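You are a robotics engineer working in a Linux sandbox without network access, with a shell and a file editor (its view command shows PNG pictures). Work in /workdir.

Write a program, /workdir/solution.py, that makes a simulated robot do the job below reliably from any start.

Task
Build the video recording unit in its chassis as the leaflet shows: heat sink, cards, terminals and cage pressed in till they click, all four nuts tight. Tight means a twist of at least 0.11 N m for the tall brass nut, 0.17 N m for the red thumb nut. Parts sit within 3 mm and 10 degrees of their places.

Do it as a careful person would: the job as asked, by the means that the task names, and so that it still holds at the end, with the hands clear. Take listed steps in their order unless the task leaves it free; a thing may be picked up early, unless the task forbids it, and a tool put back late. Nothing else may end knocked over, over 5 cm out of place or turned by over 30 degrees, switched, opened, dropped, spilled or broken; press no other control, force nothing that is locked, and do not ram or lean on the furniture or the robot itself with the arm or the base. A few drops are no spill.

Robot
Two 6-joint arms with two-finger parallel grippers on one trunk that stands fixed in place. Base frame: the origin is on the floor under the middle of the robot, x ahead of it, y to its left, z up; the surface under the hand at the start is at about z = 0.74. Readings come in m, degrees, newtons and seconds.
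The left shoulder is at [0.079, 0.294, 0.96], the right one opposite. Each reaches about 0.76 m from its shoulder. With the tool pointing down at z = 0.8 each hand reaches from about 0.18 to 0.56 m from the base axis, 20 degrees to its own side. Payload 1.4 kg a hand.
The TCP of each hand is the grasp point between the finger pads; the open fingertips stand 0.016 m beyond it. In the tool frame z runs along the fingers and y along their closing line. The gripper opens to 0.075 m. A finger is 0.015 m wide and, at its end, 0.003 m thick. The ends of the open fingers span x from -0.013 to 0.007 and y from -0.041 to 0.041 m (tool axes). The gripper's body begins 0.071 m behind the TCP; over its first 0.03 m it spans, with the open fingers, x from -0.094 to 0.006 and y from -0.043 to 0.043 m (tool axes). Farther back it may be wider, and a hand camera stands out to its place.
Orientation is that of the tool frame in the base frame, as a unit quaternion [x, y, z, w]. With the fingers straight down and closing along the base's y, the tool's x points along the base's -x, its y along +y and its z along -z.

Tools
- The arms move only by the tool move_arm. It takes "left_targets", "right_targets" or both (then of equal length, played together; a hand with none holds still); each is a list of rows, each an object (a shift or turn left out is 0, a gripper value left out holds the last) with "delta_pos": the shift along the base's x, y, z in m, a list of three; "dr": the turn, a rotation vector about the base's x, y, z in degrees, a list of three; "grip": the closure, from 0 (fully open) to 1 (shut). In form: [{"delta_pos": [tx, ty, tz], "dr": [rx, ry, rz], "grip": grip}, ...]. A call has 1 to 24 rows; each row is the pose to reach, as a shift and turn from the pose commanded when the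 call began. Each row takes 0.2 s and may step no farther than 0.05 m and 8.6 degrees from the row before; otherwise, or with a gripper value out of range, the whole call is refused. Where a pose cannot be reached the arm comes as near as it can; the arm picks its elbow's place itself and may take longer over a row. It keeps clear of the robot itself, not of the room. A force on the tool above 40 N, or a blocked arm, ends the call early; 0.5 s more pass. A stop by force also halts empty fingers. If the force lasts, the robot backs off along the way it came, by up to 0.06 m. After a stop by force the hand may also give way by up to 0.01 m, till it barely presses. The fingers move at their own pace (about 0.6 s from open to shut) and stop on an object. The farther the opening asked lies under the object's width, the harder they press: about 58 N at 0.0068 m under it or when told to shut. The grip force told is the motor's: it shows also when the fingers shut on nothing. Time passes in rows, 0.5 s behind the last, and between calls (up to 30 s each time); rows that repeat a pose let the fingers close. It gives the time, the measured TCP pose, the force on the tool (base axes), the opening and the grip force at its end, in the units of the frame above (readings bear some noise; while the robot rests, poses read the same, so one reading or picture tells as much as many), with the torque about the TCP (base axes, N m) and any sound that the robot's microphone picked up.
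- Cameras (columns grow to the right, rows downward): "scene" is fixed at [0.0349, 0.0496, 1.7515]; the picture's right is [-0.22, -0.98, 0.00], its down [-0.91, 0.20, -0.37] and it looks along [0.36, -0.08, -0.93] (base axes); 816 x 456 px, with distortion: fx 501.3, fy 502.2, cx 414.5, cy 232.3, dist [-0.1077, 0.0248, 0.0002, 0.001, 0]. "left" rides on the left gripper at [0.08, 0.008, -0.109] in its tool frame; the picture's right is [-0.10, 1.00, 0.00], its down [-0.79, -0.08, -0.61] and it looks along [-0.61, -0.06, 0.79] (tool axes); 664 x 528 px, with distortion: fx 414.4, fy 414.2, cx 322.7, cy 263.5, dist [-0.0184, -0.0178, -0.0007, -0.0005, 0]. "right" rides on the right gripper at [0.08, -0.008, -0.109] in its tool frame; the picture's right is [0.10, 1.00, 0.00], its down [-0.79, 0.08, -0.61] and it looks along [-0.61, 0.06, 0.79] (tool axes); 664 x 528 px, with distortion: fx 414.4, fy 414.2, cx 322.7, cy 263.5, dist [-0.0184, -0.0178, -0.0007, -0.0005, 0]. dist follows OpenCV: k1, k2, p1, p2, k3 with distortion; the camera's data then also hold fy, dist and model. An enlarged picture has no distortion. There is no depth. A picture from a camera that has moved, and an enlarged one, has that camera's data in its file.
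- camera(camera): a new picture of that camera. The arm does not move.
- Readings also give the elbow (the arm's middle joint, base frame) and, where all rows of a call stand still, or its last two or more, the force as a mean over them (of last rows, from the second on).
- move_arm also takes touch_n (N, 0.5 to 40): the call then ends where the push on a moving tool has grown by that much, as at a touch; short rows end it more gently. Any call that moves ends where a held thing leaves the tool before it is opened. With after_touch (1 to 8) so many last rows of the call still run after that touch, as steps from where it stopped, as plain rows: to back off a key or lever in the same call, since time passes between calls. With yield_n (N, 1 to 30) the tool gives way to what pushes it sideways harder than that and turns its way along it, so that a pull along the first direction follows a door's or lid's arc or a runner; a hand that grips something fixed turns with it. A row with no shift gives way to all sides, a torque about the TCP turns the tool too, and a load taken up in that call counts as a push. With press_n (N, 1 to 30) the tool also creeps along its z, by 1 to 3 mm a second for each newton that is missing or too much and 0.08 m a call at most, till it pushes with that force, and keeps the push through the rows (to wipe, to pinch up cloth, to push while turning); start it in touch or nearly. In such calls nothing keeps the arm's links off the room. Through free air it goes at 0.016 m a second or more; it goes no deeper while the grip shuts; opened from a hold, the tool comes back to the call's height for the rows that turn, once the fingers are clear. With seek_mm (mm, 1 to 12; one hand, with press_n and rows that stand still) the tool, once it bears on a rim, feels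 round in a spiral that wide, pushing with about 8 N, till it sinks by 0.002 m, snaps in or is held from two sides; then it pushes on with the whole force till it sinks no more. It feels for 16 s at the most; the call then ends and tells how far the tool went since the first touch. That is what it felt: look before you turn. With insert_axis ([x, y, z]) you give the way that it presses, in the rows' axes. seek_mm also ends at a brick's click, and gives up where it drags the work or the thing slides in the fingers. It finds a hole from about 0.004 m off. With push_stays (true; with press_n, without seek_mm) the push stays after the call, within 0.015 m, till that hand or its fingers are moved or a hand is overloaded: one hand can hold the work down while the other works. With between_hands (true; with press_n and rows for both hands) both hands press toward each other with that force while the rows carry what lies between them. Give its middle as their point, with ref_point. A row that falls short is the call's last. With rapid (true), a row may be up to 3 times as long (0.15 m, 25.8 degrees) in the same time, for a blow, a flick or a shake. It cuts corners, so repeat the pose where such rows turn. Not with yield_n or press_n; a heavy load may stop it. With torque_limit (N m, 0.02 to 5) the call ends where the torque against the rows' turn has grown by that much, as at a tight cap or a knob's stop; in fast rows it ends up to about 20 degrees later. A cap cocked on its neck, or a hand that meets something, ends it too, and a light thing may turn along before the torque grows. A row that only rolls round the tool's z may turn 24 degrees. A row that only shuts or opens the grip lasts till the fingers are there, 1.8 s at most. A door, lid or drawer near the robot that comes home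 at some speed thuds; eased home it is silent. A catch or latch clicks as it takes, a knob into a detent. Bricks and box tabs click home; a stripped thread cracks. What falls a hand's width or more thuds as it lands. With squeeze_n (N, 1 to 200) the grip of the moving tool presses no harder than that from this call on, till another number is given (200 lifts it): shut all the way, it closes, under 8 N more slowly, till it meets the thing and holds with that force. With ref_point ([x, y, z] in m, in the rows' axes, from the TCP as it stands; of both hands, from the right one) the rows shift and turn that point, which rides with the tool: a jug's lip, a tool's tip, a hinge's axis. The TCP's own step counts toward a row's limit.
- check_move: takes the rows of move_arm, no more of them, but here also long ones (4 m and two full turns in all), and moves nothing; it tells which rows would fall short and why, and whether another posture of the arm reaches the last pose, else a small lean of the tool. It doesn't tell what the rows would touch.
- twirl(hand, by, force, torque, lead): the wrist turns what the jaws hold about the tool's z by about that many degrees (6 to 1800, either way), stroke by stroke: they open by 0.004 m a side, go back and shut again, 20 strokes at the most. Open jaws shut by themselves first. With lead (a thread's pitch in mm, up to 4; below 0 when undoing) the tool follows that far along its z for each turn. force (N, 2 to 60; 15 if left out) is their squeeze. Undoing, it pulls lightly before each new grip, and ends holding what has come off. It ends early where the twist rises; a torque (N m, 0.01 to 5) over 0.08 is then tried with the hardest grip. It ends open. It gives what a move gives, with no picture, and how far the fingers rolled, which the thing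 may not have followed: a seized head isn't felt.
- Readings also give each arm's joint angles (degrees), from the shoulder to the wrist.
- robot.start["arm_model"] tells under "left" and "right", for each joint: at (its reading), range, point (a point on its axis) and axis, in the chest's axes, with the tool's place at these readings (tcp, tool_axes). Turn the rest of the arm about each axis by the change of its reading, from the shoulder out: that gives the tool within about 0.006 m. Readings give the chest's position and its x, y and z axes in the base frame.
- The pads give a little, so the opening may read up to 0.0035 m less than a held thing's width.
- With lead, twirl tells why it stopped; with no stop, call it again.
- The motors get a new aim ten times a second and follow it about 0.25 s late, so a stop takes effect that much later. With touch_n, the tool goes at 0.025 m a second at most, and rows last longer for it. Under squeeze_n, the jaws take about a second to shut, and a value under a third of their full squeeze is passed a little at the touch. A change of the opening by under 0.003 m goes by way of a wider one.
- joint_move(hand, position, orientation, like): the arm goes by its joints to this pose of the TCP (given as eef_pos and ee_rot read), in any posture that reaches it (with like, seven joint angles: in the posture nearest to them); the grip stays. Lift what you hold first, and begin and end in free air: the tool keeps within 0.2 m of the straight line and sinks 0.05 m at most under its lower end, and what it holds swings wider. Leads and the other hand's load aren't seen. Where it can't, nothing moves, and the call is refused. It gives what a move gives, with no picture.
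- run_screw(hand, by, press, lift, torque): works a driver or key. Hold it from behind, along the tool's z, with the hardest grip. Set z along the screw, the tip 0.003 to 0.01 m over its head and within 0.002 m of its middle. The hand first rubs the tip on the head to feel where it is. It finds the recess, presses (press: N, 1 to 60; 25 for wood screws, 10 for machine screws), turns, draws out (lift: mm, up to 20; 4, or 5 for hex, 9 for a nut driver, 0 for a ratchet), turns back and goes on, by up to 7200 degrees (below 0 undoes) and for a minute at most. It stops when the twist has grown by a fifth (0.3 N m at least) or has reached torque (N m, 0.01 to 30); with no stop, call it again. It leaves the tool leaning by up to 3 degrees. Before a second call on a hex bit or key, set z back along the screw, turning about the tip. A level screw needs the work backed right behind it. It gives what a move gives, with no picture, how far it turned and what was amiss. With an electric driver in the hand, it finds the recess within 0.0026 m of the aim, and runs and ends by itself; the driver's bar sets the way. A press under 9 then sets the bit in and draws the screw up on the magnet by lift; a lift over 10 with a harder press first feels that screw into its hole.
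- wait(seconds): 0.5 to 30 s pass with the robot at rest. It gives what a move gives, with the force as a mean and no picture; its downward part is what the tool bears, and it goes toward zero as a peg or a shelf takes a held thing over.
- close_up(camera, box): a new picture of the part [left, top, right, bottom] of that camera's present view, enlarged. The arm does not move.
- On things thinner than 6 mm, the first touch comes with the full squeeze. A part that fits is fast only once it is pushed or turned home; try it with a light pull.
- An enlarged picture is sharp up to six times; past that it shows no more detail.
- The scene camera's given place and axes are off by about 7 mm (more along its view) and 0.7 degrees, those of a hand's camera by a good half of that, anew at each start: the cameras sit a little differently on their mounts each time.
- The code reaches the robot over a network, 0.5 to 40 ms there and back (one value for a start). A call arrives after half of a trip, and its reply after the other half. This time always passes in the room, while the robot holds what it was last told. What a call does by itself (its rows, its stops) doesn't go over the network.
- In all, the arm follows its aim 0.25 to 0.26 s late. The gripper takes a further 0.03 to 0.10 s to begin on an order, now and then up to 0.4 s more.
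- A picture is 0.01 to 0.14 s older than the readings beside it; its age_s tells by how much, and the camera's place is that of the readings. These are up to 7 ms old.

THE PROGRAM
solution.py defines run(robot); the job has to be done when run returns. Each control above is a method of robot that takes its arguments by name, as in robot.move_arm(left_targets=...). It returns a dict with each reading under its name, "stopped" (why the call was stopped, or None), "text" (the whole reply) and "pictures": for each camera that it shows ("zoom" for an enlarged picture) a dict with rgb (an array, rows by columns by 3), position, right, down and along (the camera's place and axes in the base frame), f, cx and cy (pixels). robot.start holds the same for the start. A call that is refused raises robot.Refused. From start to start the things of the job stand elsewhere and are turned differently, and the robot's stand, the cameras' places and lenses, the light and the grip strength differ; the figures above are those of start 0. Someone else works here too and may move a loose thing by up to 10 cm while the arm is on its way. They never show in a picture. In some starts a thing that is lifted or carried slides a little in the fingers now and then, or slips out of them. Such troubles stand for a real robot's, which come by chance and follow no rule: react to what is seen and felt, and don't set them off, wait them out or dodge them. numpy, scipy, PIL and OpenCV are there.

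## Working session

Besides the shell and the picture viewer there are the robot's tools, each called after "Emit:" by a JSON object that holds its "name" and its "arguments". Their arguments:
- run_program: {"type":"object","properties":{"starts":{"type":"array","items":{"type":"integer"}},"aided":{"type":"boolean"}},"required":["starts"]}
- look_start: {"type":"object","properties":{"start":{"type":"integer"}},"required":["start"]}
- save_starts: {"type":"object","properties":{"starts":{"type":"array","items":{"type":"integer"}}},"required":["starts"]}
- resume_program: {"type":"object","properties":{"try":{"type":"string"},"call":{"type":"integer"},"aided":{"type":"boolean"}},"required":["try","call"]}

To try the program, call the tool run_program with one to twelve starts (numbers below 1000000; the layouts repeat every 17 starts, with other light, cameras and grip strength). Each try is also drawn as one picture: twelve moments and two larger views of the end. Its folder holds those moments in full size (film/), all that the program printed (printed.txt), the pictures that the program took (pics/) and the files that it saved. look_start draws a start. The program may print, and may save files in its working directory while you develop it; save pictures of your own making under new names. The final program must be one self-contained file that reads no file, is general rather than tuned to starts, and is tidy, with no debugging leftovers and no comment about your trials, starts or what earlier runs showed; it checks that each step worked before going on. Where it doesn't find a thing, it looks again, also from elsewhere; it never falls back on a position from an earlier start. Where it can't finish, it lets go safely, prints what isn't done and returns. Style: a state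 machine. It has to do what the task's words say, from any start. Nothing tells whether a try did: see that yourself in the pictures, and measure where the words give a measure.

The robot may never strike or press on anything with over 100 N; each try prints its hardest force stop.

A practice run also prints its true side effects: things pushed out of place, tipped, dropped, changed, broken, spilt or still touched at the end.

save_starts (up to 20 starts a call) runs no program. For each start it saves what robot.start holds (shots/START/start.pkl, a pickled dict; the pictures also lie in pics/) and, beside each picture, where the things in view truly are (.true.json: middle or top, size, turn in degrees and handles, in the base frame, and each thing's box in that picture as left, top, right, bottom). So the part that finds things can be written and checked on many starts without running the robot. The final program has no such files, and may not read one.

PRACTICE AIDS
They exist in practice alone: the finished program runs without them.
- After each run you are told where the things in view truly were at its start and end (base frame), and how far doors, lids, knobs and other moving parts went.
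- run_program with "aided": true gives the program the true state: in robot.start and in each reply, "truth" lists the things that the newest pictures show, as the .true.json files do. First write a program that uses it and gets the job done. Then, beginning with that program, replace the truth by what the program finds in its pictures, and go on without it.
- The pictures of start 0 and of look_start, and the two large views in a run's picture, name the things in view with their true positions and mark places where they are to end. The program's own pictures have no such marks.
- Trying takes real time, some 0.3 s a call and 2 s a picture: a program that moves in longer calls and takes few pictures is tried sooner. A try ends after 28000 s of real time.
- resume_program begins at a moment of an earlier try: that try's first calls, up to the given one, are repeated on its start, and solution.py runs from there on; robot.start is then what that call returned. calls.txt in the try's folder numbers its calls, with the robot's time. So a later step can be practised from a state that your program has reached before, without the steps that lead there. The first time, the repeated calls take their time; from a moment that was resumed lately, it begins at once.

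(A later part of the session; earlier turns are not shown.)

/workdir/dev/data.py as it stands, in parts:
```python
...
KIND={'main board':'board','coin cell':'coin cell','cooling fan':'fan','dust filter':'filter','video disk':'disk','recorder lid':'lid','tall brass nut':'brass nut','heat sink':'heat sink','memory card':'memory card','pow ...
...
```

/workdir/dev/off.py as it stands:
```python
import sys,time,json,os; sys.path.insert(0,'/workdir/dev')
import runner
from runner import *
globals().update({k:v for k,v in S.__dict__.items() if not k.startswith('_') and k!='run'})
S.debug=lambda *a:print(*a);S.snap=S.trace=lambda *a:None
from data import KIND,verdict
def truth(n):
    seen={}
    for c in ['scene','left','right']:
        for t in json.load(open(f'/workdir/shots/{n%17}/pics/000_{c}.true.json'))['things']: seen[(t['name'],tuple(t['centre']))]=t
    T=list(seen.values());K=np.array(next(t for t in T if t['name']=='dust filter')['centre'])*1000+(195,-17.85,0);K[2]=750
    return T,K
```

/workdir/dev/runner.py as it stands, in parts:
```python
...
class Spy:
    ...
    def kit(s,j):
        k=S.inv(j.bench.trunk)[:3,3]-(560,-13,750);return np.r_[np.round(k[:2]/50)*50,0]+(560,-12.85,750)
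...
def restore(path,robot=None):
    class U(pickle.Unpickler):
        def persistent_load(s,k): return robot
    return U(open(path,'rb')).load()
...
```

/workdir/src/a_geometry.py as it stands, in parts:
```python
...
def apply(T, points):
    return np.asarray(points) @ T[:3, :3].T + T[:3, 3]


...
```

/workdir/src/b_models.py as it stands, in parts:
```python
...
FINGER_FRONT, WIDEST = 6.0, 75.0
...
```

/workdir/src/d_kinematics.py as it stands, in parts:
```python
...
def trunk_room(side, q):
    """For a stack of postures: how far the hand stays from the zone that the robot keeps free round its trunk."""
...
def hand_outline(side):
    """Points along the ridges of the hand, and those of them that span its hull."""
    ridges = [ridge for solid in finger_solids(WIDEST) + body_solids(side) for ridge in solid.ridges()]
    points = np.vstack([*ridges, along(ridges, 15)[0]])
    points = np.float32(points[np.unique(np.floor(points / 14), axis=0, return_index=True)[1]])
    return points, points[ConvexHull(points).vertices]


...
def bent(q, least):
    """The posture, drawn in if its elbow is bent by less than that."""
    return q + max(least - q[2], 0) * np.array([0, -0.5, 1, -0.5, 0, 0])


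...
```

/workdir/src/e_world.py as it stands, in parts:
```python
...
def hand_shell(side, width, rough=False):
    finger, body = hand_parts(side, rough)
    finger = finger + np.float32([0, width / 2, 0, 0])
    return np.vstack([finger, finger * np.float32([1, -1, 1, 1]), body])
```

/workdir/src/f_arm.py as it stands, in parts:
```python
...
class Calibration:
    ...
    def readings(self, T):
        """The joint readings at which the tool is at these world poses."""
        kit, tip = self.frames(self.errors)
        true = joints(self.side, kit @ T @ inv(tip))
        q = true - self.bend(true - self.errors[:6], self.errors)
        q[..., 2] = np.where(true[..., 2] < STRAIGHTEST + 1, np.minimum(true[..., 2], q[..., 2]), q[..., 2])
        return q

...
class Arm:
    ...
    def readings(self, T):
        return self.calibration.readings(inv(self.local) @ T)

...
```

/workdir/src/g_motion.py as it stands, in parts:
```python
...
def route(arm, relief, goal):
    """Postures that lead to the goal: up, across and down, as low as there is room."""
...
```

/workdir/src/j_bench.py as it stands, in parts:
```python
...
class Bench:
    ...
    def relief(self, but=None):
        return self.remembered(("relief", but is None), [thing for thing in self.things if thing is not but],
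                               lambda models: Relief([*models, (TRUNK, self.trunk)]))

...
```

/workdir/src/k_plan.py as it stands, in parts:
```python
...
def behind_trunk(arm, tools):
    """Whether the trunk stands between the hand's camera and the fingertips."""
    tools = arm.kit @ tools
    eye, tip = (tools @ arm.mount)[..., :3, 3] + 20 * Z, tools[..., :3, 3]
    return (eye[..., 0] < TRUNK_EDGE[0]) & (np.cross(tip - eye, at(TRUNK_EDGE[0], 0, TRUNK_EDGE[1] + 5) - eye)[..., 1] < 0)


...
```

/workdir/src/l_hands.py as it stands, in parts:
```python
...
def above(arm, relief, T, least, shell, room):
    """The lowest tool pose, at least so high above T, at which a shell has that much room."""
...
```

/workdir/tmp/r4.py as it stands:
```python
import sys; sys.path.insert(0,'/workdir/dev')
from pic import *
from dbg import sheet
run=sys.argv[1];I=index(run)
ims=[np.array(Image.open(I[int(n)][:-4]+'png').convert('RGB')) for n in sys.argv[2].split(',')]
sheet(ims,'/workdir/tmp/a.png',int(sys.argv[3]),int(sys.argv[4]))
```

```bash
cd /workdir && p(){ echo "--- $1"; awk -v a=$2 -v b=$3 '$1>=a && $1<=b' runs/029_start$1/debug.txt | grep -v -e search -e direct -e slow | sed -e 's/  */ /g' | cut -c1-${4:-200}; }; p 68 86 100; p 69 1190 1206; p 73 128 146; p 78 797 812; p 70 1215 1228; p 71 925 945 330; p 73 660 680
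```

```text
--- 68
 86 120.9 settle [-2.3 0. -0.1] 0.2
 88 122.9 settle [ 3.1 -0.3 4.1] 0.7
 89 123.8 settle [-0.2 0. 0.7] 0.3
 94 129.6 at grip: miss [ 2.2 -1.1 3.4] 0.4 force [-0.8 0.1 -0.3]
 94 129.6 TROUBLE in grip: the fingers did not get round the part
 96 132.0 settle [ 0.1 -0.3 0.7] 0.4
 97 132.9 plan 3.9 left w16 lean 33>33 onto seat [108. 207. 1.] > [30. -5. 12.]
--- 69
1190 1807.8 true [52.0, -23.2, 97.0] yaw -167.0 tilt 0 [90.0, 104.0]
1190 1807.8 register 0.78 n344 shift 1.0 miss [-0.5 -2.6 -0.6 0.8 -0. -0.5] 
1190 1807.8 seated 0.88 c0.61 s0.92 n286 off [ 0.6 0.9 4.5 0.6 0.6 -0. ]
1190 1807.8 stroke left 30.0 lean 48
1193 1810.1 true [52.0, -23.2, 97.0] yaw -167.0 tilt 0 [90.0, 104.0]
1193 1810.1 register 0.75 n388 shift 1.0 miss [ 1.5 -0.5 0.1 0.4 -0.4 0.3] 
1194 1812.0 settle [-0.2 0.3 2.1] 0.1
1197 1815.3 at grip: miss [-1.9 -0.3 -3.9] 0.4 force [-2.6 2.3 -0.3]
1197 1815.3 TROUBLE in reach_nut: the fingers did not get round the part
1199 1817.7 settle [-0.9 -0.3 1.2] 0.2
1202 1818.6 true [52.0, -23.2, 97.0] yaw -167.0 tilt 0 [90.0, 104.0]
1202 1818.6 register 0.87 n409 shift 1.0 miss [-0.1 -1.9 0.5 0.9 -0.6 -0.5] 
1202 1818.6 seated 0.86 c0.59 s0.92 n284 off [0.1 0.2 4.5 0.8 0.2 0. ]
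1202 1818.6 stroke left 22.5 lean 60
1206 1822.9 true [52.0, -23.2, 97.0] yaw -167.0 tilt 0 [90.0, 104.0]
1206 1822.9 register 0.90 n490 shift 1.0 miss [ 0.2 -0.6 1.9 0.8 -0.8 0.1] 
--- 73
 128 182.1 true [-81.0, 303.8, 1.0] yaw 0.0 tilt 0 [-10.0, 12.0]
 128 182.1 true [30.0, -5.1, 27.0] yaw -50.0 tilt 0 [16.0, 38.0]
 128 182.1 register 0.73 n566 shift 1.3 miss [ 0.6 -0.6 -0.4 -0.1 0.8 0.3] 
 128 182.1 seated 0.85 c0.18 s1.00 n144 off [0. 0.1 2.7 0.3 0.7 0. ]
 128 182.1 stroke left 37.5 lean 48
 134 196.0 true [-81.0, 303.8, 1.0] yaw 0.0 tilt 0 [-10.0, 12.0]
 134 196.0 true [30.0, -5.1, 27.0] yaw -50.0 tilt 0 [16.0, 38.0]
 134 196.0 register 0.65 n660 shift 1.3 miss [ 1.2 -0.4 -0.2 0.3 0.1 -0.1] 
 136 198.5 settle [ 0.3 -0.4 1.9] 0.4
 140 202.7 at grip: miss [-0. -1.5 3.2] 0.4 force [ 0.9 0.4 -0.3]
 140 202.7 TROUBLE in reach_nut: the fingers did not get round the part
 141 204.0 settle [-0.2 -2.1 3.8] 0.2
 144 205.2 true [-81.0, 303.8, 1.0] yaw 0.0 tilt 0 [-10.0, 12.0]
 144 205.2 true [30.0, -5.1, 27.0] yaw -50.0 tilt 0 [16.0, 38.0]
 144 205.2 register 0.64 n656 shift 1.2 miss [-0.6 -1.1 -0.7 0.3 -0. 0.3] 
 144 205.2 seated 0.82 c0.64 s0.85 n213 off [ 0.1 0.1 3.7 0.3 0.2 -0. ]
 144 205.2 stroke left 30.0 lean 48
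 146 205.2 true [-81.0, 303.8, 1.0] yaw 0.0 tilt 0 [-10.0, 12.0]
 146 205.2 true [30.0, -5.1, 27.0] yaw -50.0 tilt 0 [16.0, 38.0]
 146 205.2 register 0.64 n667 shift 1.1 miss [-0.3 -1. -0.5 0.2 -0. 0.3] 
--- 78
 797 1237.4 true [52.0, -24.2, 97.0] yaw 38.0 tilt 0 [90.0, 104.0]
 797 1237.4 register 0.85 n145 shift 1.0 miss [ 0.5 0.3 0.5 0.2 -0.4 -0.4] 
 797 1237.4 seated 0.82 c0.73 s0.98 n262 off [ 0.2 0.1 4.9 0.6 0.2 -0. ]
 797 1237.4 stroke left 97.5 lean 42
 800 1240.2 true [52.0, -24.2, 97.0] yaw 38.0 tilt 0 [90.0, 104.0]
 800 1240.2 register 0.89 n290 shift 1.1 miss [ 1.2 -1.6 -0.3 0.8 -0.7 -0.2] 
 801 1241.6 settle [1.4 0.5 1.7] 0.2
 804 1245.0 at grip: miss [-0.5 0.8 -3.8] 0.1 force [ 3.3 -1.9 -0.9]
 804 1245.0 TROUBLE in reach_nut: the fingers did not get round the part
 806 1247.3 settle [-0.7 1. -0.5] 0.1
 809 1248.2 true [52.0, -24.2, 97.0] yaw 38.0 tilt 0 [90.0, 104.0]
 809 1248.2 register 0.85 n269 shift 1.1 miss [-0.2 -2.2 -0. 0.4 -0.6 -0.7] 
 809 1248.2 seated 0.84 c0.68 s0.92 n280 off [0.4 0.6 4.6 0.6 0.2 0. ]
 809 1248.2 stroke left 90.0 lean 42
--- 70
1216 1797.3 settle [ 1.7 -1. 9. ] 0.5
1218 1799.5 settle [-1.4 -0. -5.5] 0.7
1219 1800.4 settle [0.9 0.4 1.7] 0.4
1222 1803.8 at grip: miss [-0.5 0.3 -3.1] 0.4 force [-2.4 1.2 0.6]
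1222 1803.8 TROUBLE in grip: the fingers did not get round the part
1224 1806.2 UNSTEADY right [-0.1 0.2 -0.1 0.2 -0.1 -0.1] [-0.7 -1.6 -1.2 -0.1 0.2 -0.1]
1225 1807.2 settle [ 0.3 -0.2 -2.7] 0.1
1226 1808.2 plan 55.8 right w28 lean 12>3 onto ground [ 8. -226. 41.] > [-178. 78. 0.]
--- 71
 928 1574.2 true [52.0, -25.2, 92.0] yaw 166.0 tilt 0 [85.0, 99.0]
 928 1574.2 register 0.82 n251 shift 2.5 miss [12.3 -0.8 18. 0.1 19.1 -0. ] ODD
 928 1574.2 seen 0.00 c0.00 s0.00 moved 15.5 0.2
 932 1580.3 true [52.0, -25.2, 92.0] yaw 166.0 tilt 0 [85.0, 99.0]
 932 1580.3 register 0.73 n229 shift 2.2 miss [-2.5 -0.5 1.5 -0. -0.4 0.3] 
 936 1586.7 true [52.0, -25.2, 92.0] yaw 166.0 tilt 0 [85.0, 99.0]
 936 1586.7 register 0.77 n571 shift 1.7 miss [ 0.4 0.8 1.2 -0. 0.5 -0.1] 
 936 1586.7 located 0.73 c0.83 s1.00 at [-281.7 -150.3 -8.7] up [ 0.01 -0.01 1. ]
 936 1586.7 plan 1.8 right w24 lean 22>21 onto seat [-282. -150. -2.] > [-53. -24. 86.]
 937 1594.7 !! move_arm stopped in row 23 (right hand): the force on the tool passed its limit at 44 N (the readings are from after the stop) (hand on the robot's body); the 
 938 1595.7 UNSTEADY right [ 0.1 -0. 0. -1.4 -0.2 0.3] [ 2.7 2.9 -3.8 0.6 -1.2 -0. ]
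 939 1596.7 TROUBLE in approach: the arm was stopped on its way
 941 1599.1 settle [-5.1 -3.2 6.7] 1.9
 942 1600.2 settle [-1.5 -0.6 2.8] 0.9
 943 1600.9 plan 1.8 right w24 lean 22>21 onto seat [-282. -150. -2.] > [-53. -24. 86.]
--- 73
 660 1129.7 true [43.0, 26.8, 34.0] yaw -90.0 tilt 1 [25.0, 44.0]
 660 1129.7 true [45.0, 58.8, 21.0] yaw -90.0 tilt 0 [12.0, 31.0]
 660 1129.7 register 0.70 n572 shift 1.1 miss [ 2. 0.6 -0.9 -0.4 0.2 -0. ] 
 660 1129.7 held 0.85/0.85 e67/67 from anchor [-0.6 -0.1 -0.9 0. 1. -0. ] 
 662 1133.3 lowered to 0.0: [ 1.9 0.2 3.6 -0.2 -0.4 -0. ] 
 664 1135.0 push 2: off [ 1.4 0.6 -0.4] turn [ 0. -0.3 0. ] F [ 1.8 -1.3 2.7] w 23.0 
 666 1135.0 true [44.0, 26.8, 22.0] yaw -90.0 tilt 2 [13.0, 32.0]
 666 1135.0 true [45.0, 58.8, 21.0] yaw -90.0 tilt 0 [12.0, 31.0]
 666 1135.0 register 0.69 n367 shift 1.1 miss [ 1.9 0.2 0.4 -0.3 0.1 0.1] 
 666 1135.0 held 0.88/0.88 e35/35 from anchor [-0.8 -0.1 -1. 0. 1.5 0. ] 
 666 1135.0 seen at [1.7 0.4 0.8 0. 0.2 0.1]
 668 1137.3 push 6: off [ 0.9 0.5 -0.9] turn [-0.1 -0.1 -0.2] F [ 2. -2. 7.8] w 23.0 
 670 1139.1 UNSTEADY left [ 0.1 0. 0.1 0. 0. -0.1] [ 0.1 1.2 -1. 0.1 0.1 0.1]
 671 1140.1 push 9: off [-0.1 0.4 -2.3] turn [-0.1 0.3 -0.2] F [ 2.4 -0.6 7.6] w 23.0 
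 672 1141.3 !! move_arm stopped in row 1 (left hand): the arm was blocked (hand on something outside); the commanded pose is now the measured one
 673 1142.3 push 12: off [ 2.6 -0.1 1.8] turn [-0.1 -0.6 0.2] F [-0.5 0.6 1.2] w 23.0 
 673 1142.3 TROUBLE in press: the terminal does not click
 675 1144.5 settle [ 2.4 -1.3 8. ] 0.8
 676 1145.6 settle [ 2.8 -1.3 5. ] 1.1
 680 1148.0 true [41.0, 26.8, 40.0] yaw -91.0 tilt 1 [31.0, 50.0]
 680 1148.0 true [45.0, 58.8, 21.0] yaw -90.0 tilt 0 [12.0, 31.0]
 680 1148.0 register 0.68 n652 shift 1.0 miss [ 1.6 0.4 -0.8 -0.2 0.1 0.1] 
 680 1148.0 held 0.84/0.84 e67/67 from anchor [-0.6 -0.1 -0.9 0.1 1. -0. ] 
```

```bash
cd /workdir && p(){ echo "--- $1"; awk -v a=$2 -v b=$3 '$1>=a && $1<=b' runs/029_start$1/debug.txt | grep -v -e search -e slow -e " true " | sed -e 's/  */ /g' | cut -c1-${4:-200}; }; p 71 918 960 230; cat src/d_kinematics.py | sed -n 45,91p; python tmp/r4.py 029_start71 927,928,945 3 500
```

```text
--- 71
 921 1562.5 settle [-0.2 0.6 -2.7] 0.2
 924 1563.6 register 0.82 n157 shift 1.0 miss [ 0.6 -0.5 0.6 0.3 -0.1 0.1] 
 924 1563.6 seated 0.80 c0.76 s0.92 n249 off [ 0.4 -0.3 0.8 -0.9 0. 0. ]
 924 1563.6 == red nut [-53. -24.5 86. ]
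 924 1563.6 direct 2.6; pick [inf, np.float64(2.0)] seat [np.float64(1.0), np.float64(1.4)]
 924 1563.6 plan 2.6 right w24 lean 21>21 onto seat [-282. -151. -3.] > [-53. -24. 86.]
 928 1574.2 register 0.82 n251 shift 2.5 miss [12.3 -0.8 18. 0.1 19.1 -0. ] ODD
 928 1574.2 seen 0.00 c0.00 s0.00 moved 15.5 0.2
 932 1580.3 register 0.73 n229 shift 2.2 miss [-2.5 -0.5 1.5 -0. -0.4 0.3] 
 936 1586.7 register 0.77 n571 shift 1.7 miss [ 0.4 0.8 1.2 -0. 0.5 -0.1] 
 936 1586.7 located 0.73 c0.83 s1.00 at [-281.7 -150.3 -8.7] up [ 0.01 -0.01 1. ]
 936 1586.7 direct 1.8; pick [inf, np.float64(1.3)] seat [np.float64(1.0), np.float64(1.3)]
 936 1586.7 plan 1.8 right w24 lean 22>21 onto seat [-282. -150. -2.] > [-53. -24. 86.]
 937 1594.7 !! move_arm stopped in row 23 (right hand): the force on the tool passed its limit at 44 N (the readings are from after the stop) (hand on the robot's body); the 
 938 1595.7 UNSTEADY right [ 0.1 -0. 0. -1.4 -0.2 0.3] [ 2.7 2.9 -3.8 0.6 -1.2 -0. ]
 939 1596.7 TROUBLE in approach: the arm was stopped on its way
 941 1599.1 settle [-5.1 -3.2 6.7] 1.9
 942 1600.2 settle [-1.5 -0.6 2.8] 0.9
 943 1600.9 direct 1.8; pick [inf, np.float64(1.3)] seat [np.float64(1.0), np.float64(1.3)]
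 943 1600.9 plan 1.8 right w24 lean 22>21 onto seat [-282. -150. -2.] > [-53. -24. 86.]
 947 1605.5 register 0.33 n174 shift 1.7 miss [-2.5 -1. 1.2 -0.5 0.5 0.7] 
 947 1605.5 seen 0.00 c0.00 s0.00 moved 0.0 0.0
 949 1608.0 settle [-0.4 -1.7 -0.3] 0.4
 950 1608.9 settle [0.8 1.4 1.1] 0.5
 953 1612.3 at grip: miss [-0. -0.1 0. ] 0.2 force [-0.7 -0.1 0.5]
 954 1613.2 closed: width 22.5 of 24.0 squeeze 49.7 miss [ 0.5 -0.3 0. ]
 955 1614.5 settle [0.1 1.1 1.3] 0.1
 959 1619.7 register 0.68 n145 shift 1.5 miss [-1.4 -2. 0.7 0.3 0.4 -0. ] 
 959 1619.7 held 0.85/0.85 e40/40 from anchor [ 0.4 -0.1 1. 0.1 1.3 0. ] 
 960 1622.6 lowered to 3.5: [-0.6 0.6 5.9 0.3 -0.1 -0. ] 
    room[near] = np.maximum(x - TRUNK_ZONE[0], z - TRUNK_ZONE[1]).min(1)
    return room


@functools.cache
def hand_outline(side):
    """Points along the ridges of the hand, and those of them that span its hull."""
    ridges = [ridge for solid in finger_solids(WIDEST) + body_solids(side) for ridge in solid.ridges()]
    points = np.vstack([*ridges, along(ridges, 15)[0]])
    points = np.float32(points[np.unique(np.floor(points / 14), axis=0, return_index=True)[1]])
    return points, points[ConvexHull(points).vertices]


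def joints(side, T):
    """Joint angles for tool poses (base frame; one or a stack). Out of reach, the elbow's angle is 0."""
    x, z = T[..., :3, 0], T[..., :3, 2]
    w = T[..., :3, 3] + T[..., :3, :3] @ FLANGE - SHOULDER * (1, SIDES[side], 1)
    waist = np.arctan2(w[..., 1], w[..., 0])
    c, s = np.cos(waist), np.sin(waist)
    yaw = np.arcsin(np.clip(c * z[..., 1] - s * z[..., 0], -1, 1))
    lean = np.arctan2(c * z[..., 0] + s * z[..., 1], z[..., 2]) % (2 * np.pi)
    u = np.hypot(w[..., 0], w[..., 1]) - SHOULDER_OUT - WRIST * np.sin(lean)
    v = w[..., 2] - WRIST * np.cos(lean)
    elbow = np.arccos(np.clip((u * u + v * v - UPPER ** 2 - FORE ** 2) / (2 * UPPER * FORE), -1, 1))
    shoulder = np.arctan2(u, v) - np.arctan2(FORE * np.sin(elbow), UPPER + FORE * np.cos(elbow))
    x_out, x_across = c * x[..., 0] + s * x[..., 1], c * x[..., 1] - s * x[..., 0]
    roll = np.arctan2(np.cos(yaw) * x_across - np.sin(yaw) * (np.sin(lean) * x_out + np.cos(lean) * x[..., 2]),
                      np.cos(lean) * x_out - np.sin(lean) * x[..., 2])
    return np.degrees(np.stack([waist, shoulder, elbow, lean - shoulder - elbow, yaw, roll], -1))


def leeway(q):
    """Degrees by which the joint nearest to its limit stays inside it. Those of a stretched elbow count less."""
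    spare = q - JOINT_LOW
    spare[..., 2] = np.interp(spare[..., 2], (-11, 0, 10, 150), (-8, 0, 2.5, 72.5))
    return np.minimum(spare, JOINT_HIGH - q).min(-1)


def bent(q, least):
    """The posture, drawn in if its elbow is bent by less than that."""
    return q + max(least - q[2], 0) * np.array([0, -0.5, 1, -0.5, 0, 0])


def jacobian(side, q, point=None):
    """Shift (mm) of the TCP or another point of the tool, and turn (degrees), for a degree of each joint."""
    T, points, axes = chain(side, q)
    return np.vstack([np.radians(np.cross(axes, (T[:3, 3] if point is None else point) - points)).T, axes.T])Traceback (most recent call last):
  File "/workdir/tmp/r4.py", line 5, in <module>
    ims=[np.array(Image.open(I[int(n)][:-4]+'png').convert('RGB')) for n in sys.argv[2].split(',')]
                             ~^^^^^^^^
KeyError: 945
```

View /workdir/tmp/a.png

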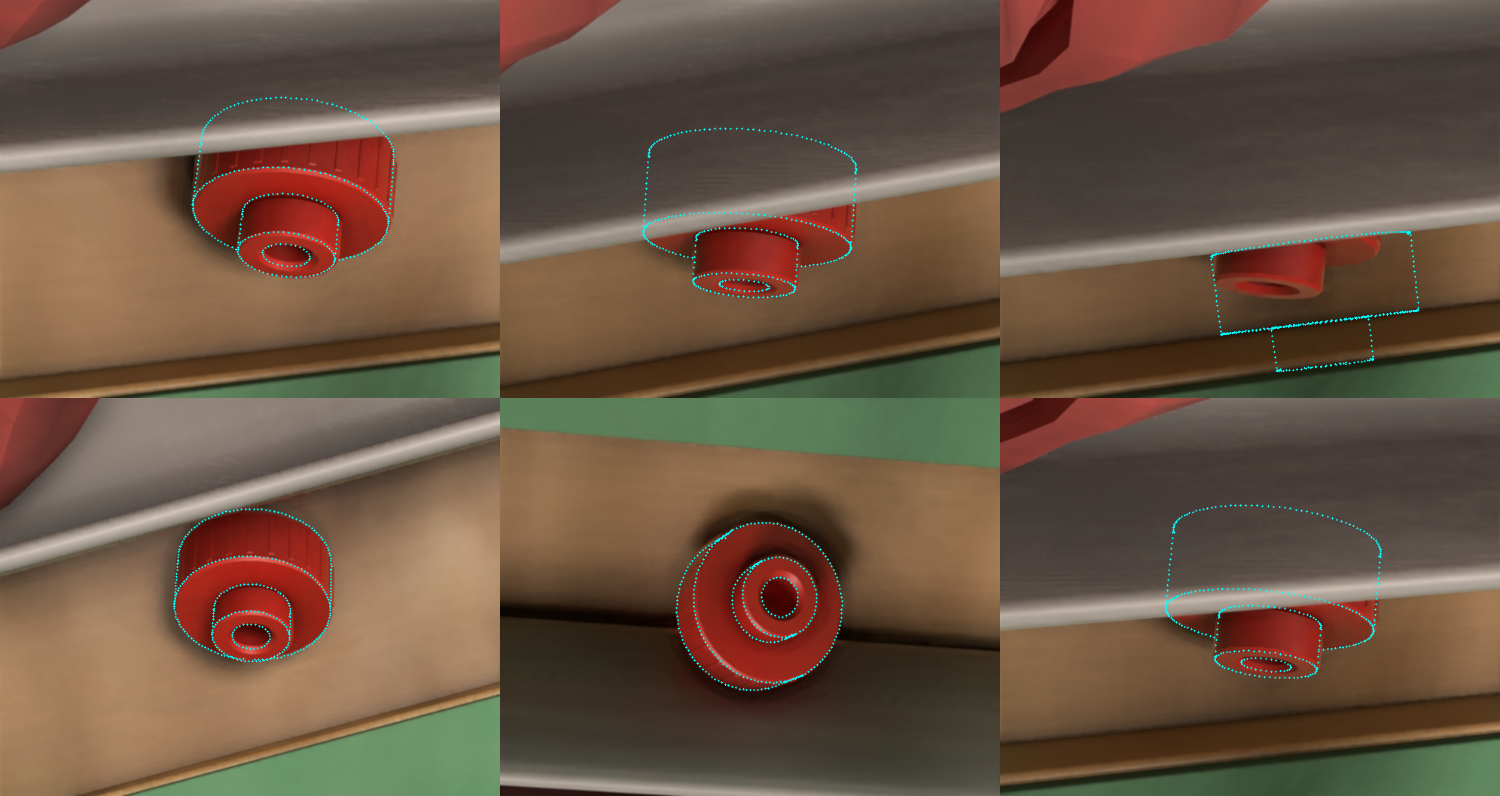

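```bash
cd /workdir && sed -n 1,46p src/d_kinematics.py; ls runs/029_start71/ runs/029_start71/states | grep -e '^09' -e pkl$ | tail -12; grep -n "def trace" -A12 dev/runner.py; python tmp/r4.py 029_start71 927,928,946 3 500
```

```text
# -------------------------------------------------------------------------------------------------- kinematics

SHOULDER, SHOULDER_OUT, UPPER, FORE, WRIST = np.array([60.0, 300.0, 960.0]), 20.0, 264.0, 252.24, 74.0
FLANGE = np.array([-44.0, 0.0, -166.3])
JOINT_LOW = np.array([-115.0, -80.0, 11.0, -69.0, -82.0, -112.0])
JOINT_HIGH = np.array([115.0, 110.0, 145.0, 97.0, 82.0, 112.0])
STRAIGHTEST, STRETCHED = JOINT_LOW[2], 18.5
DOWN = np.diag([-1.0, 1.0, -1.0])
TRUNK_ZONE = (162.0, 852.0)


def chain(side, q):
    """The tool's pose and each joint's point and axis (base frame) for joint angles: waist, shoulder, elbow,
    wrist pitch, wrist yaw and roll."""
    q = np.radians(q)
    out, across = np.array([np.cos(q[0]), np.sin(q[0]), 0]), np.array([-np.sin(q[0]), np.cos(q[0]), 0])
    lean = np.cumsum(q[1:4])[:, None]
    links = np.sin(lean) * out + np.cos(lean) * Z
    base = SHOULDER * (1, SIDES[side], 1)
    points = np.cumsum([base, SHOULDER_OUT * out, *(links * [[UPPER], [FORE], [WRIST]]), 0 * Z], axis=0)
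    hinge = np.cos(lean[2]) * out - np.sin(lean[2]) * Z
    z, sideways = np.cos(q[4]) * links[2] + np.sin(q[4]) * across, np.cos(q[4]) * across - np.sin(q[4]) * links[2]
    R = np.array([np.cos(q[5]) * hinge + np.sin(q[5]) * sideways, np.cos(q[5]) * sideways - np.sin(q[5]) * hinge, z]).T
    return pose(points[4] - R @ FLANGE, R), points, np.array([Z, across, across, across, -hinge, z])


def forward(side, q):
    """The rotations and places (base frame) of the tool for a stack of joint angles."""
    lean = np.cumsum(q[:, 1:4], 1)
    R = Rotation.from_euler("ZY", np.c_[q[:, 0], lean[:, 2]], degrees=True)
    R = (R * Rotation.from_euler("XZ", q[:, 4:] * (-1, 1), degrees=True)).as_matrix()
    out, up = (f(np.radians(lean)) @ (UPPER, FORE, WRIST) for f in (np.sin, np.cos))
    wrist = np.c_[(out + SHOULDER_OUT)[:, None] * np.c_[np.cos(np.radians(q[:, 0])), np.sin(np.radians(q[:, 0]))], up]
    return R, SHOULDER * (1, SIDES[side], 1) + wrist - R @ FLANGE


def trunk_room(side, q):
    """For a stack of postures: how far the hand stays from the zone that the robot keeps free round its trunk."""
    R, p = map(np.float32, forward(side, q))
    points, corners = hand_outline(side)
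    room = (R[:, 0] @ corners.T).min(1) + p[:, 0] - TRUNK_ZONE[0]
    near = room < 20
    x, z = (R[near, k] @ points.T + p[near, k, None] for k in (0, 2))
    room[near] = np.maximum(x - TRUNK_ZONE[0], z - TRUNK_ZONE[1]).min(1)
    return room
0822_search.pkl
0850_reach_nut.pkl
0924_next_step.pkl
0924_plan.pkl
0924_search.pkl
0928_locate.pkl
0936_plan.pkl
0939_recover.pkl
0943_plan.pkl
0943_search.pkl
0972_reach_nut.pkl
1048_next_step.pkl
37:def trace(arm,aims): CFG.get('keep') and TRACE.append(dict(n=SPY.n,side=arm.side,aims=np.array([S.joints(arm.side,T) for T in aims]),q=arm.q,force=arm.force,moment=arm.moment,width=arm.width,told=SPY.last[arm.side+'_joint angles']))
38-S.print=lambda *a:None;S.debug=debug;S.snap=snap;S.trace=trace
39-class P(pickle.Pickler):
40-    def persistent_id(s,o): return 'robot' if o is SPY else None
41-def dump(job,path):
42-    c=None
43-    if job.bench: c,job.bench.cache=job.bench.cache,{}
44-    with open(path,'wb') as f: P(f).dump(job)
45-    if job.bench: job.bench.cache=c
46-def restore(path,robot=None):
47-    class U(pickle.Unpickler):
48-        def persistent_load(s,k): return robot
49-    return U(open(path,'rb')).load()
```

View /workdir/tmp/a.png

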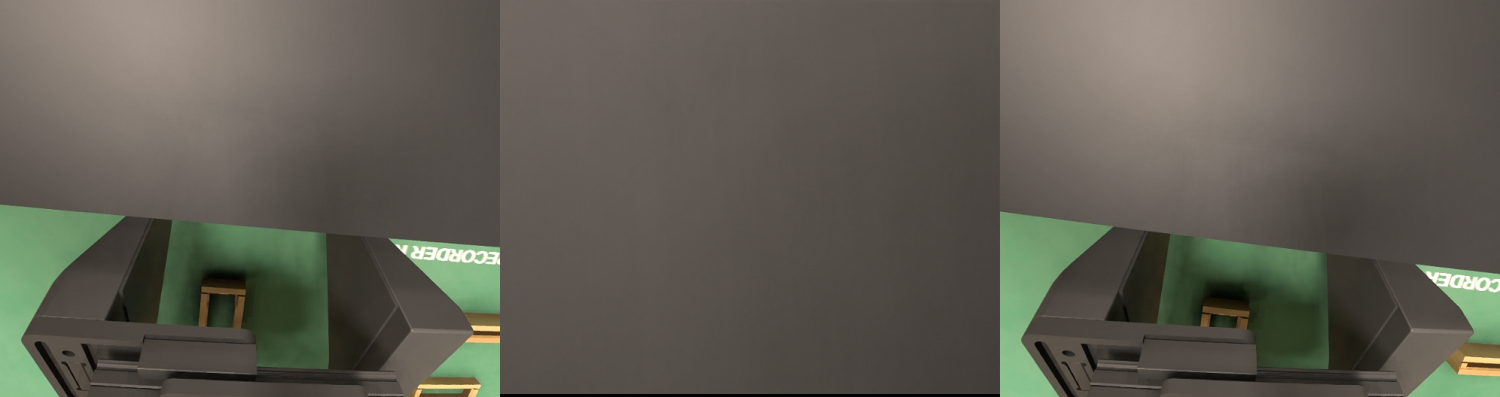

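```bash
cd /workdir && cat > tmp/q5.py <<'E'
import sys;sys.path.insert(0,'/workdir/dev')
from off import *
from builtins import print
np.set_printoptions(suppress=True,linewidth=200)
j0=restore('/workdir/runs/029_start71/states/0936_plan.pkl')
j=restore('/workdir/runs/029_start71/states/0939_recover.pkl')
a=j0.arms['right'];m=j.now.move;rel=j.bench.relief()
print('errors',a.calibration.errors.round(1),'wary',a.wary)
tool=m.start@m.pick
T=above(a,rel,tool,24,hand_shell('right',WIDEST),5)
print('pick',(a.kit@tool)[:3,3].round(),'eye',(a.kit@tool@a.mount)[:3,3].round(),'above eye',(a.kit@T@a.mount)[:3,3].round(), behind_trunk(a,tool[None]))
goal=bent(a.readings(T),STRAIGHTEST)
legs=route(a,rel,goal)
qs=np.vstack([a.q]+[np.array(l) for l in legs]);print(qs.round())
pts=hand_outline('right')[0]
for A,B in zip(qs,qs[1:]):
    for q in np.linspace(A,B,12):
        W=a.kit@a.calibration.tool(q);p=apply(W,pts);d=np.maximum(p[:,0]-165,p[:,2]-862);k=d.argmin()
        print(trunk_room('right',q[None]).round(1),d.min().round(1),pts[k].round(),p[k].round(),W[:3,3].round())
    print()
b=j.arms['right'];print('stopped at',b.q.round(),(b.kit@b.T)[:3,3].round());p=apply(b.kit@b.T,pts);d=np.maximum(p[:,0]-165,p[:,2]-862);k=d.argmin();print(d.min(),pts[k],p[k],b.force)
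E
python tmp/q5.py; grep -n "def body_solids" -A14 src/b_models.py
```

```text
errors [ -0.2   0.6  -0.3  -6.4   0.4   1.4   0.4   0.1   0.9 -46.8  91.4  -4.9   0.4   0.6  -0.3   0.3   0.2   0.   -0.1   0.1  -0. ] wary 0.0
pick [207. -58. 758.] eye [171. -76. 889.] above eye [171. -76. 913.] [False]
[[ 44.  11. 100.  81.  14. -96.]
 [ 44.  30.  91.  82.  15.  37.]
 [ 44.  34.  93.  76.  15.  37.]
 [ 44.  39.  94.  70.  15.  38.]]
[48.1] 49.6 [-36.  46. -15.] [ 215. -113.  911.] [ 268. -100.  884.]
[41.5] 46.9 [-32.  45. -11.] [ 212. -108.  904.] [ 262. -105.  880.]
[33.7] 41.9 [-32.  45. -11.] [207. -99. 902.] [ 256. -108.  876.]
[28.] 38.5 [-32.  45. -11.] [203. -89. 900.] [ 248. -109.  873.]
[27.9] 34.4 [ 6. 43.  0.] [ 199. -114.  882.] [ 241. -109.  871.]
[26.2] 26.9 [ 6. 43.  0.] [ 192. -102.  881.] [ 233. -106.  868.]
[23.5] 21.4 [ 6. 38. 16.] [186. -90. 863.] [ 226. -102.  866.]
[19.6] 18.0 [ 6. 38. 16.] [183. -77. 860.] [220. -95. 863.]
[14.4] 17.1 [ 6. 38. 16.] [182. -62. 856.] [214. -88. 860.]
[11.] 18.7 [ 6. 38. 16.] [184. -48. 850.] [211. -79. 856.]
[5.9] 22.8 [ 6. 38. 16.] [188. -34. 843.] [208. -69. 852.]
[11.9] 29.3 [ 6. 38. 16.] [194. -21. 835.] [208. -59. 846.]

[11.9] 29.3 [ 6. 38. 16.] [194. -21. 835.] [208. -59. 846.]
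[12.] 29.3 [ 6. 38. 16.] [194. -21. 832.] [208. -58. 843.]
[12.1] 29.4 [ 6. 38. 16.] [194. -21. 829.] [208. -58. 840.]
[12.1] 29.4 [ 6. 38. 16.] [194. -21. 826.] [208. -58. 837.]
[12.1] 29.4 [ 6. 38. 16.] [194. -21. 823.] [208. -58. 834.]
[12.2] 29.4 [ 6. 38. 16.] [194. -21. 820.] [208. -58. 831.]
[12.1] 29.4 [ 6. 38. 16.] [194. -21. 817.] [208. -58. 828.]
[12.1] 29.4 [ 6. 38. 16.] [194. -21. 814.] [208. -58. 826.]
[12.1] 29.3 [ 6. 38. 16.] [194. -21. 811.] [208. -58. 823.]
[12.] 29.2 [ 6. 38. 16.] [194. -21. 808.] [208. -58. 820.]
[11.9] 29.1 [ 6. 38. 16.] [194. -21. 805.] [208. -58. 817.]
[11.8] 29.0 [ 6. 38. 16.] [194. -21. 802.] [207. -58. 814.]

[11.8] 29.0 [ 6. 38. 16.] [194. -21. 802.] [207. -58. 814.]
[11.9] 29.1 [ 6. 38. 16.] [194. -21. 799.] [208. -58. 811.]
[12.] 29.1 [ 6. 38. 16.] [194. -21. 796.] [208. -58. 808.]
[12.] 29.1 [ 6. 38. 16.] [194. -21. 793.] [208. -58. 805.]
[12.1] 29.2 [ 6. 38. 16.] [194. -21. 790.] [208. -58. 802.]
[12.1] 29.1 [ 6. 38. 16.] [194. -21. 787.] [208. -58. 799.]
[12.1] 29.1 [ 6. 38. 16.] [194. -21. 784.] [208. -58. 796.]
[12.1] 29.1 [ 6. 38. 16.] [194. -21. 781.] [208. -58. 793.]
[12.] 29.0 [ 6. 38. 16.] [194. -21. 778.] [208. -58. 790.]
[12.] 28.9 [ 6. 38. 16.] [194. -21. 776.] [207. -58. 787.]
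[11.9] 28.8 [ 6. 38. 16.] [194. -21. 773.] [207. -58. 784.]
[11.8] 28.7 [ 6. 38. 16.] [194. -21. 770.] [207. -58. 781.]

stopped at [42. 30. 90. 91. 19. 33.] [190. -76. 871.]
9.710108422000701 [ 6.  37.5 16. ] [174.71 -39.17 861.03] [ 1.9 -0.7  2.7]
146:def body_solids(side):
147-    eye = 8 * SIDES[side]
148-    cube = at(86, eye, -116) + np.array(list(itertools.product((-11.5, 11.5), repeat=3))) @ spin(37.6 * Y)
149-    return [box((-94, 6), (-43, 43), (-86, -56), "hand"), box((-94, -70), (-20, 20), (-112, -86), "hand"),
150-            barrel(at(-44, 0, -205), 30, 120, "hand"), box((-15, 80), span(eye, 11), (-122, -110), "hand"),
151-            Solid(cube, "hand")]
152-
153-
154-@functools.lru_cache(64)
155-def hand_cover(width):
156-    """What the hand hides from its own camera."""
157-    return Model(finger_solids(width) + [box((-94, 6), (-43 - width / 4, 43 + width / 4), (-86, -54), "hand")], halo=1.0)
158-
159-
160-def finger_outlines(width):
```

```bash
cd /workdir && cat > tmp/q6.py <<'E'
import sys;sys.path.insert(0,'/workdir/dev')
from off import *
from builtins import print
np.set_printoptions(suppress=True,linewidth=200)
for f in ('0924_plan','0928_locate','0936_plan','1048_next_step'):
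    j=restore(f'/workdir/runs/029_start71/states/{f}.pkl')
    for s,a in j.arms.items(): print(f,s,a.calibration.errors.round(1),len(a.calibration.sightings))
print(truth(71)[1])
for n in (68,69,70,72,73,74,75,77,78,79,81):
    j=restore(sorted(glob.glob(f'/workdir/runs/029_start{n}/states/*.pkl'))[-1])
    print(n,truth(n)[1].round(),[ (a.kit[:3,3]-truth(n)[1]).round() for a in j.arms.values()],[a.calibration.errors[:6].round(1) for a in j.arms.values()])
E
python tmp/q6.py; sed -n 1,36p dev/runner.py
```

```text
0924_plan left [ -0.7   0.6   0.5   2.2   2.3   1.    0.5   0.3   0.4 -89.5  89.8  -4.8  -0.    1.    0.1   0.1  -0.1  -1.3  -0.2  -0.    0. ] 58
0924_plan right [ -0.2   0.4  -0.5  -6.    0.4   1.6   0.4  -0.    0.9 -48.4  91.   -3.3   0.3   0.8  -0.4   0.2   0.4  -0.   -0.1   0.2  -0.1] 6
0928_locate left [ -0.7   0.6   0.5   2.2   2.3   1.    0.5   0.3   0.4 -89.5  89.8  -4.8  -0.    1.    0.1   0.1  -0.1  -1.3  -0.2  -0.    0. ] 58
0928_locate right [ -0.2   0.4  -0.6  -5.9   0.4   1.6   0.4   0.    0.9 -48.6  91.   -2.8   0.3   0.8  -0.4   0.2   0.5  -0.1  -0.1   0.2  -0.1] 7
0936_plan left [ -0.7   0.6   0.5   2.2   2.3   1.    0.5   0.3   0.4 -89.5  89.8  -4.8  -0.    1.    0.1   0.1  -0.1  -1.3  -0.2  -0.    0. ] 58
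0936_plan right [ -0.2   0.6  -0.3  -6.4   0.4   1.4   0.4   0.1   0.9 -46.8  91.4  -4.9   0.4   0.6  -0.3   0.3   0.2   0.   -0.1   0.1  -0. ] 9
1048_next_step left [ -0.7   0.6   0.5   2.2   2.3   1.    0.5   0.3   0.4 -89.5  89.8  -4.8  -0.    1.    0.1   0.1  -0.1  -1.3  -0.2  -0.    0. ] 58
1048_next_step right [ -0.3   0.6  -0.8  -6.    0.4   1.3   0.6   0.2   0.6 -45.9  91.6  -3.7   0.3   0.6  -0.3  -0.1  -0.1  -0.1  -0.    0.3   0. ] 14
[460.    87.15 750.  ]
68 [560. -13. 750.] [array([-12.,   4.,  -4.]), array([ 5., -1., -2.])] [array([0.2, 0.3, 0.6, 2.2, 0.2, 1.5]), array([ 0.2, -0.1,  0.3, -1.8, -0.2, -2.2])]
69 [610.  37. 750.] [array([-11.,   1.,  -3.]), array([-7.,  4.,  9.])] [array([ 0.5,  0.3,  0.2,  2.2, -1.3,  1.5]), array([-0.3, -0.7, -0. ,  2.2,  1.4,  2.2])]
70 [ 610. -113.  750.] [array([-20.,   6.,  -4.]), array([-13.,   5.,  -1.])] [array([ 1. ,  0.4,  0.3,  4.8, -2.1,  8.4]), array([ 0.7, -0.3,  0.4,  2.5, -1.2,  6.2])]
72 [ 560. -113.  750.] [array([-4., -3.,  1.]), array([-5.,  3., -4.])] [array([-0.1, -0.1,  0.3,  1.1,  1.3, -8.6]), array([ 0.2,  0.2,  0.5, -0.2,  0.4, -0. ])]
73 [560. -63. 750.] [array([-8.,  3.,  3.]), array([-11.,   1.,  -0.])] [array([-0.3, -0.6,  0.5,  1.6,  0.7,  3.8]), array([-0.3,  0.3, -0.2,  2.3,  1.3, -1.7])]
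74 [510. -13. 750.] [array([-7.,  6., -2.]), array([-3., -2., -5.])] [array([ 0.4, -0.1,  0.8,  1.4,  1.1, -1.7]), array([ 0.5, -0.3,  1.4, -1.3, -1.3, -2.3])]
75 [610.  37. 750.] [array([-17.,  -3.,  -7.]), array([-3., -0., -1.])] [array([ 0.3,  0.8,  0.3,  2.7, -1.3, -0.9]), array([ 0.5, -0.1,  0.1,  0.4, -0.9, -3.2])]
77 [560. -13. 750.] [array([-7.,  1.,  1.]), array([12.,  4., -6.])] [array([ 0.4, -0.2,  0.6,  0.9, -1. ,  1.1]), array([ 0.5,  0.5, -0.6, -2.9, -0.8,  2.9])]
78 [510.  37. 750.] [array([-7., -0.,  5.]), array([-7.,  5.,  2.])] [array([ 0.6, -0.8,  0.6,  1.5, -1.2, -1.2]), array([-0.3, -0.1, -0.1,  1.4,  1.7,  0.3])]
79 [510.  87. 750.] [array([ 4., -3.,  0.]), array([ 1., -3., -1.])] [array([ 0.8,  0. , -0. , -1.2, -3. ,  2.9]), array([ 0.4,  0.2, -0.3,  0.1, -1.9, -0.2])]
81 [460.  37. 750.] [array([-9.,  6., -4.]), array([ 5., -1., -1.])] [array([-0.4,  0.3,  0.8,  1.1,  3. , -1. ]), array([ 0.5,  0. ,  0.2, -1.8, -1.1, -2.8])]
"""Runs the src modules with debugging output, state pickles and resume."""
from dbg import *
import os,time,io,json,traceback
S=load()
from data import KIND
CFG=json.load(open('/workdir/dev/cfg.json'))
class Spy:
    def __init__(s,r): s.r=r;s.start=r.start;s.Refused=r.Refused;s.n=0;s.pics=0;s.t=r.start.get('t',0);s.truth={};s.see(r.start)
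    job=None
    def kit(s,j):
        k=S.inv(j.bench.trunk)[:3,3]-(560,-13,750);return np.r_[np.round(k[:2]/50)*50,0]+(560,-12.85,750)
    def see(s,x):
        s.t=x.get('t',s.t)
        if x.get('truth'): s.last_truth=x['truth']
    def __getattr__(s,k):
        def f(**kw):
            s.n+=1;x=getattr(s.r,k)(**kw);s.see(x);s.pics+=k in('camera','close_up')
            odd=[l for l in x['text'].split('\n') if l.strip() and not l.startswith(('left_','right_','chest','t:','left joints allow','right joints allow','stops so far','heard'))]
            if k not in('camera','close_up') and odd: debug('  !!',k,odd[0][:150])
            s.last=x
            if x.get('truth') and k=='close_up' and s.job and s.job.todo and s.job.state.value in('align','lower','inspect','locate','approach','reach_nut'):
                j=s.job;T=[t for t in x['truth'] if KIND.get(t['name'])==j.todo[0].kind];f=[t for t in x['truth'] if t['name']=='dust filter']
                for t in T[:2]: debug('     true',np.round(1000*np.array(t['centre'])-s.kit(j),1).tolist(),'yaw',t['yaw'],'tilt',t['tilt'],np.round(1000*np.array(t['foot_top_z'])-750).tolist())
            return x
        return f
SPY=None;LOG=None;NS=[0]
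def debug(*a):
    print('%4d %6.1f'%(SPY.n,SPY.t),*a,file=LOG,flush=True)
def snap(name,view,items,covers=()):
    NS[0]+=1;os.makedirs('snaps',exist_ok=True)
    im=draw(S,view,items,covers);cv2.putText(im,'%d %s'%(SPY.n,name),(4,24),0,.8,(255,255,255),2)
    Image.fromarray(im).save('snaps/%04d_%03d.jpg'%(SPY.n,NS[0]%1000),quality=82)
    if CFG.get('keep'):
        v=dict(rgb=cv2.imencode('.jpg',view.rgb,[1,97])[1],f=view.f,centre=view.centre,T=view.T,name=name,items=[T for m,T in items],kinds=[next((k for k,x in S.MODELS.items() if x is m),None) for m,T in items])
        pickle.dump(v,open('snaps/%04d_%03d.pkl'%(SPY.n,NS[0]%1000),'wb'))
TRACE=[]
```

```bash
cd /workdir && cat dev/pt.py; cat > tmp/q7.py <<'E'
import sys;sys.path.insert(0,'/workdir/dev')
from off import *
from builtins import print
for n in range(17):
    T,K=truth(n)
    print(n,K[0].round(),[(KIND[t['name']],round(t['centre'][0]*1000),round(t['centre'][1]*1000)) for t in T if t['name'] in KIND and t['centre'][0]<.25])
E
python tmp/q7.py; grep -n "TRUNK = " tmp/src_bak*/b_models.py
```

```text
"""Offline planner test: pt.py 0,1,2 [kinds] [v]"""
import sys; sys.path.insert(0,'/workdir/dev')
from off import *
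from builtins import print
def bench_of(n):
    f=f'runs/012_start{n}/end.pkl'
    if not os.path.exists(f): f=sorted(glob.glob(f'runs/019_start{n}/states/*next_step.pkl'))[0]
    job=restore(f);b=job.bench;T,K=truth(n)
    for a in job.arms.values(): a.wary=0
    for t in list(b.things):
        if t.kind!='red nut' and t.kind not in KEPT_IN.values() and min([verdict(S,t.kind,t.T,x,K)[0] for x in T if KIND.get(x['name'])==t.kind],default=0)>25: b.things.remove(t)
    if n==3: b.things.append(Thing('red nut',pose((-281,-148,-10)),None))
    if n==13: b.things.append(Thing('red nut',pose((-272,-200,-10)),None))
    return job,b,K
def upto(n,k):
    job,b,K=bench_of(n)
    for seat in LEAFLET[:k]:
        if b.loose(seat.kind): th=b.loose(seat.kind)[0];th.T=pose(seat.place);th.seated=True
    return job,b
PR=dict(left=0,right=0,regrasp=6,direct=0,delay=1)
if __name__=='__main__':
    only=sys.argv[2].split(',') if len(sys.argv)>2 and sys.argv[2] else None;V=len(sys.argv)>3
    S.debug=lambda *a:out.append(' '.join(map(str,a)).replace('np.float64','').replace('  ','')) if V else None
    for n in map(int,sys.argv[1].split(',')):
        job,b,K=bench_of(n);rng=np.random.default_rng(0);t0=time.time();line=[]
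        for i,seat in enumerate(LEAFLET):
            kind=seat.kind
            if not b.loose(kind): line.append(kind[:4]+'?');continue
            th=b.loose(kind)[0];out=[];worst=0
            for k in range(6 if not only or str(i) in only else 0):
                c,m=plan(b,job.arms,th,seat,dict(PR,delay=1+4*k),rng);worst=max(worst,c)
                if m is None: out.append('FAIL at %s up %s'%(th.middle.round(),th.T[2,:3]));break
                A,E=m.start@m.pick,m.end@m.grip
                out.append('%.0f%s w%d %d>%d%s'%(c,m.side[0]+('~%d'%angle(m.end[:3,2],Z) if m.onto=='seat' and kind not in ROUND and angle(m.end[:3,2],Z)%90>1 else ''),m.width,angle(A[:3,2],-Z),angle(E[:3,2],-Z),(' e%d/%d s%d'%(job.arms[m.side].readings(A)[2],job.arms[m.side].readings(E)[2],angle((E@job.arms[m.side].mount)[:3,2],-Z)))+(' ask%d'%angle(m.pick[:3,1],m.grip[:3,1]))*(angle(m.pick[:3,1],m.grip[:3,1])>1)+('' if m.onto=='seat' else ' '+m.onto[:4]+str(m.end[:2,3].round()))))
                if m.onto=='seat': break
                th.T=m.rest
            th.T=pose(seat.place);th.seated=True
            if out and (worst>float(os.environ.get('OVER',9)) or only): line.append(f'{i}'+kind[:4]+'['+'; '.join(out)+']')
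        print('==',n,(K-(560,-13,750)).round()[:2],*line,'%.0fs'%(time.time()-t0),flush=True)
0 560.0 []
1 610.0 []
2 610.0 []
3 460.0 [('fan', 246, 309), ('brass nut', 240, 199), ('brass nut', 244, 419), ('heat sink', 238, 253), ('red nut', 206, -8)]
4 560.0 []
5 560.0 []
6 510.0 [('power card', 245, -49), ('terminal', 235, 165)]
7 610.0 []
8 560.0 []
9 560.0 []
10 510.0 []
11 510.0 [('fan', 233, -156), ('terminal', 242, 164)]
12 510.0 [('red nut', 247, -176)]
13 460.0 [('board', 238, 235), ('fan', 180, -72), ('heat sink', 218, 365), ('power card', 190, 56), ('red nut', 187, -164)]
14 560.0 []
15 560.0 []
16 560.0 []
tmp/src_bak1/b_models.py:107:TRUNK = Model([box((-200, 165), (-380, 380), (500, 860), "trunk")]
tmp/src_bak2/b_models.py:107:TRUNK = Model([box((-200, 145), (-380, 380), (500, 841), "trunk")]
tmp/src_bak3/b_models.py:107:TRUNK = Model([box((-200, 145), (-380, 380), (500, 841), "trunk")]
tmp/src_bak4/b_models.py:108:TRUNK = Model([box((-200, 145), (-380, 380), (500, 841), "trunk")]
tmp/src_bak5/b_models.py:108:TRUNK = Model([box((-200, 145), (-380, 380), (500, 841), "trunk")]
```

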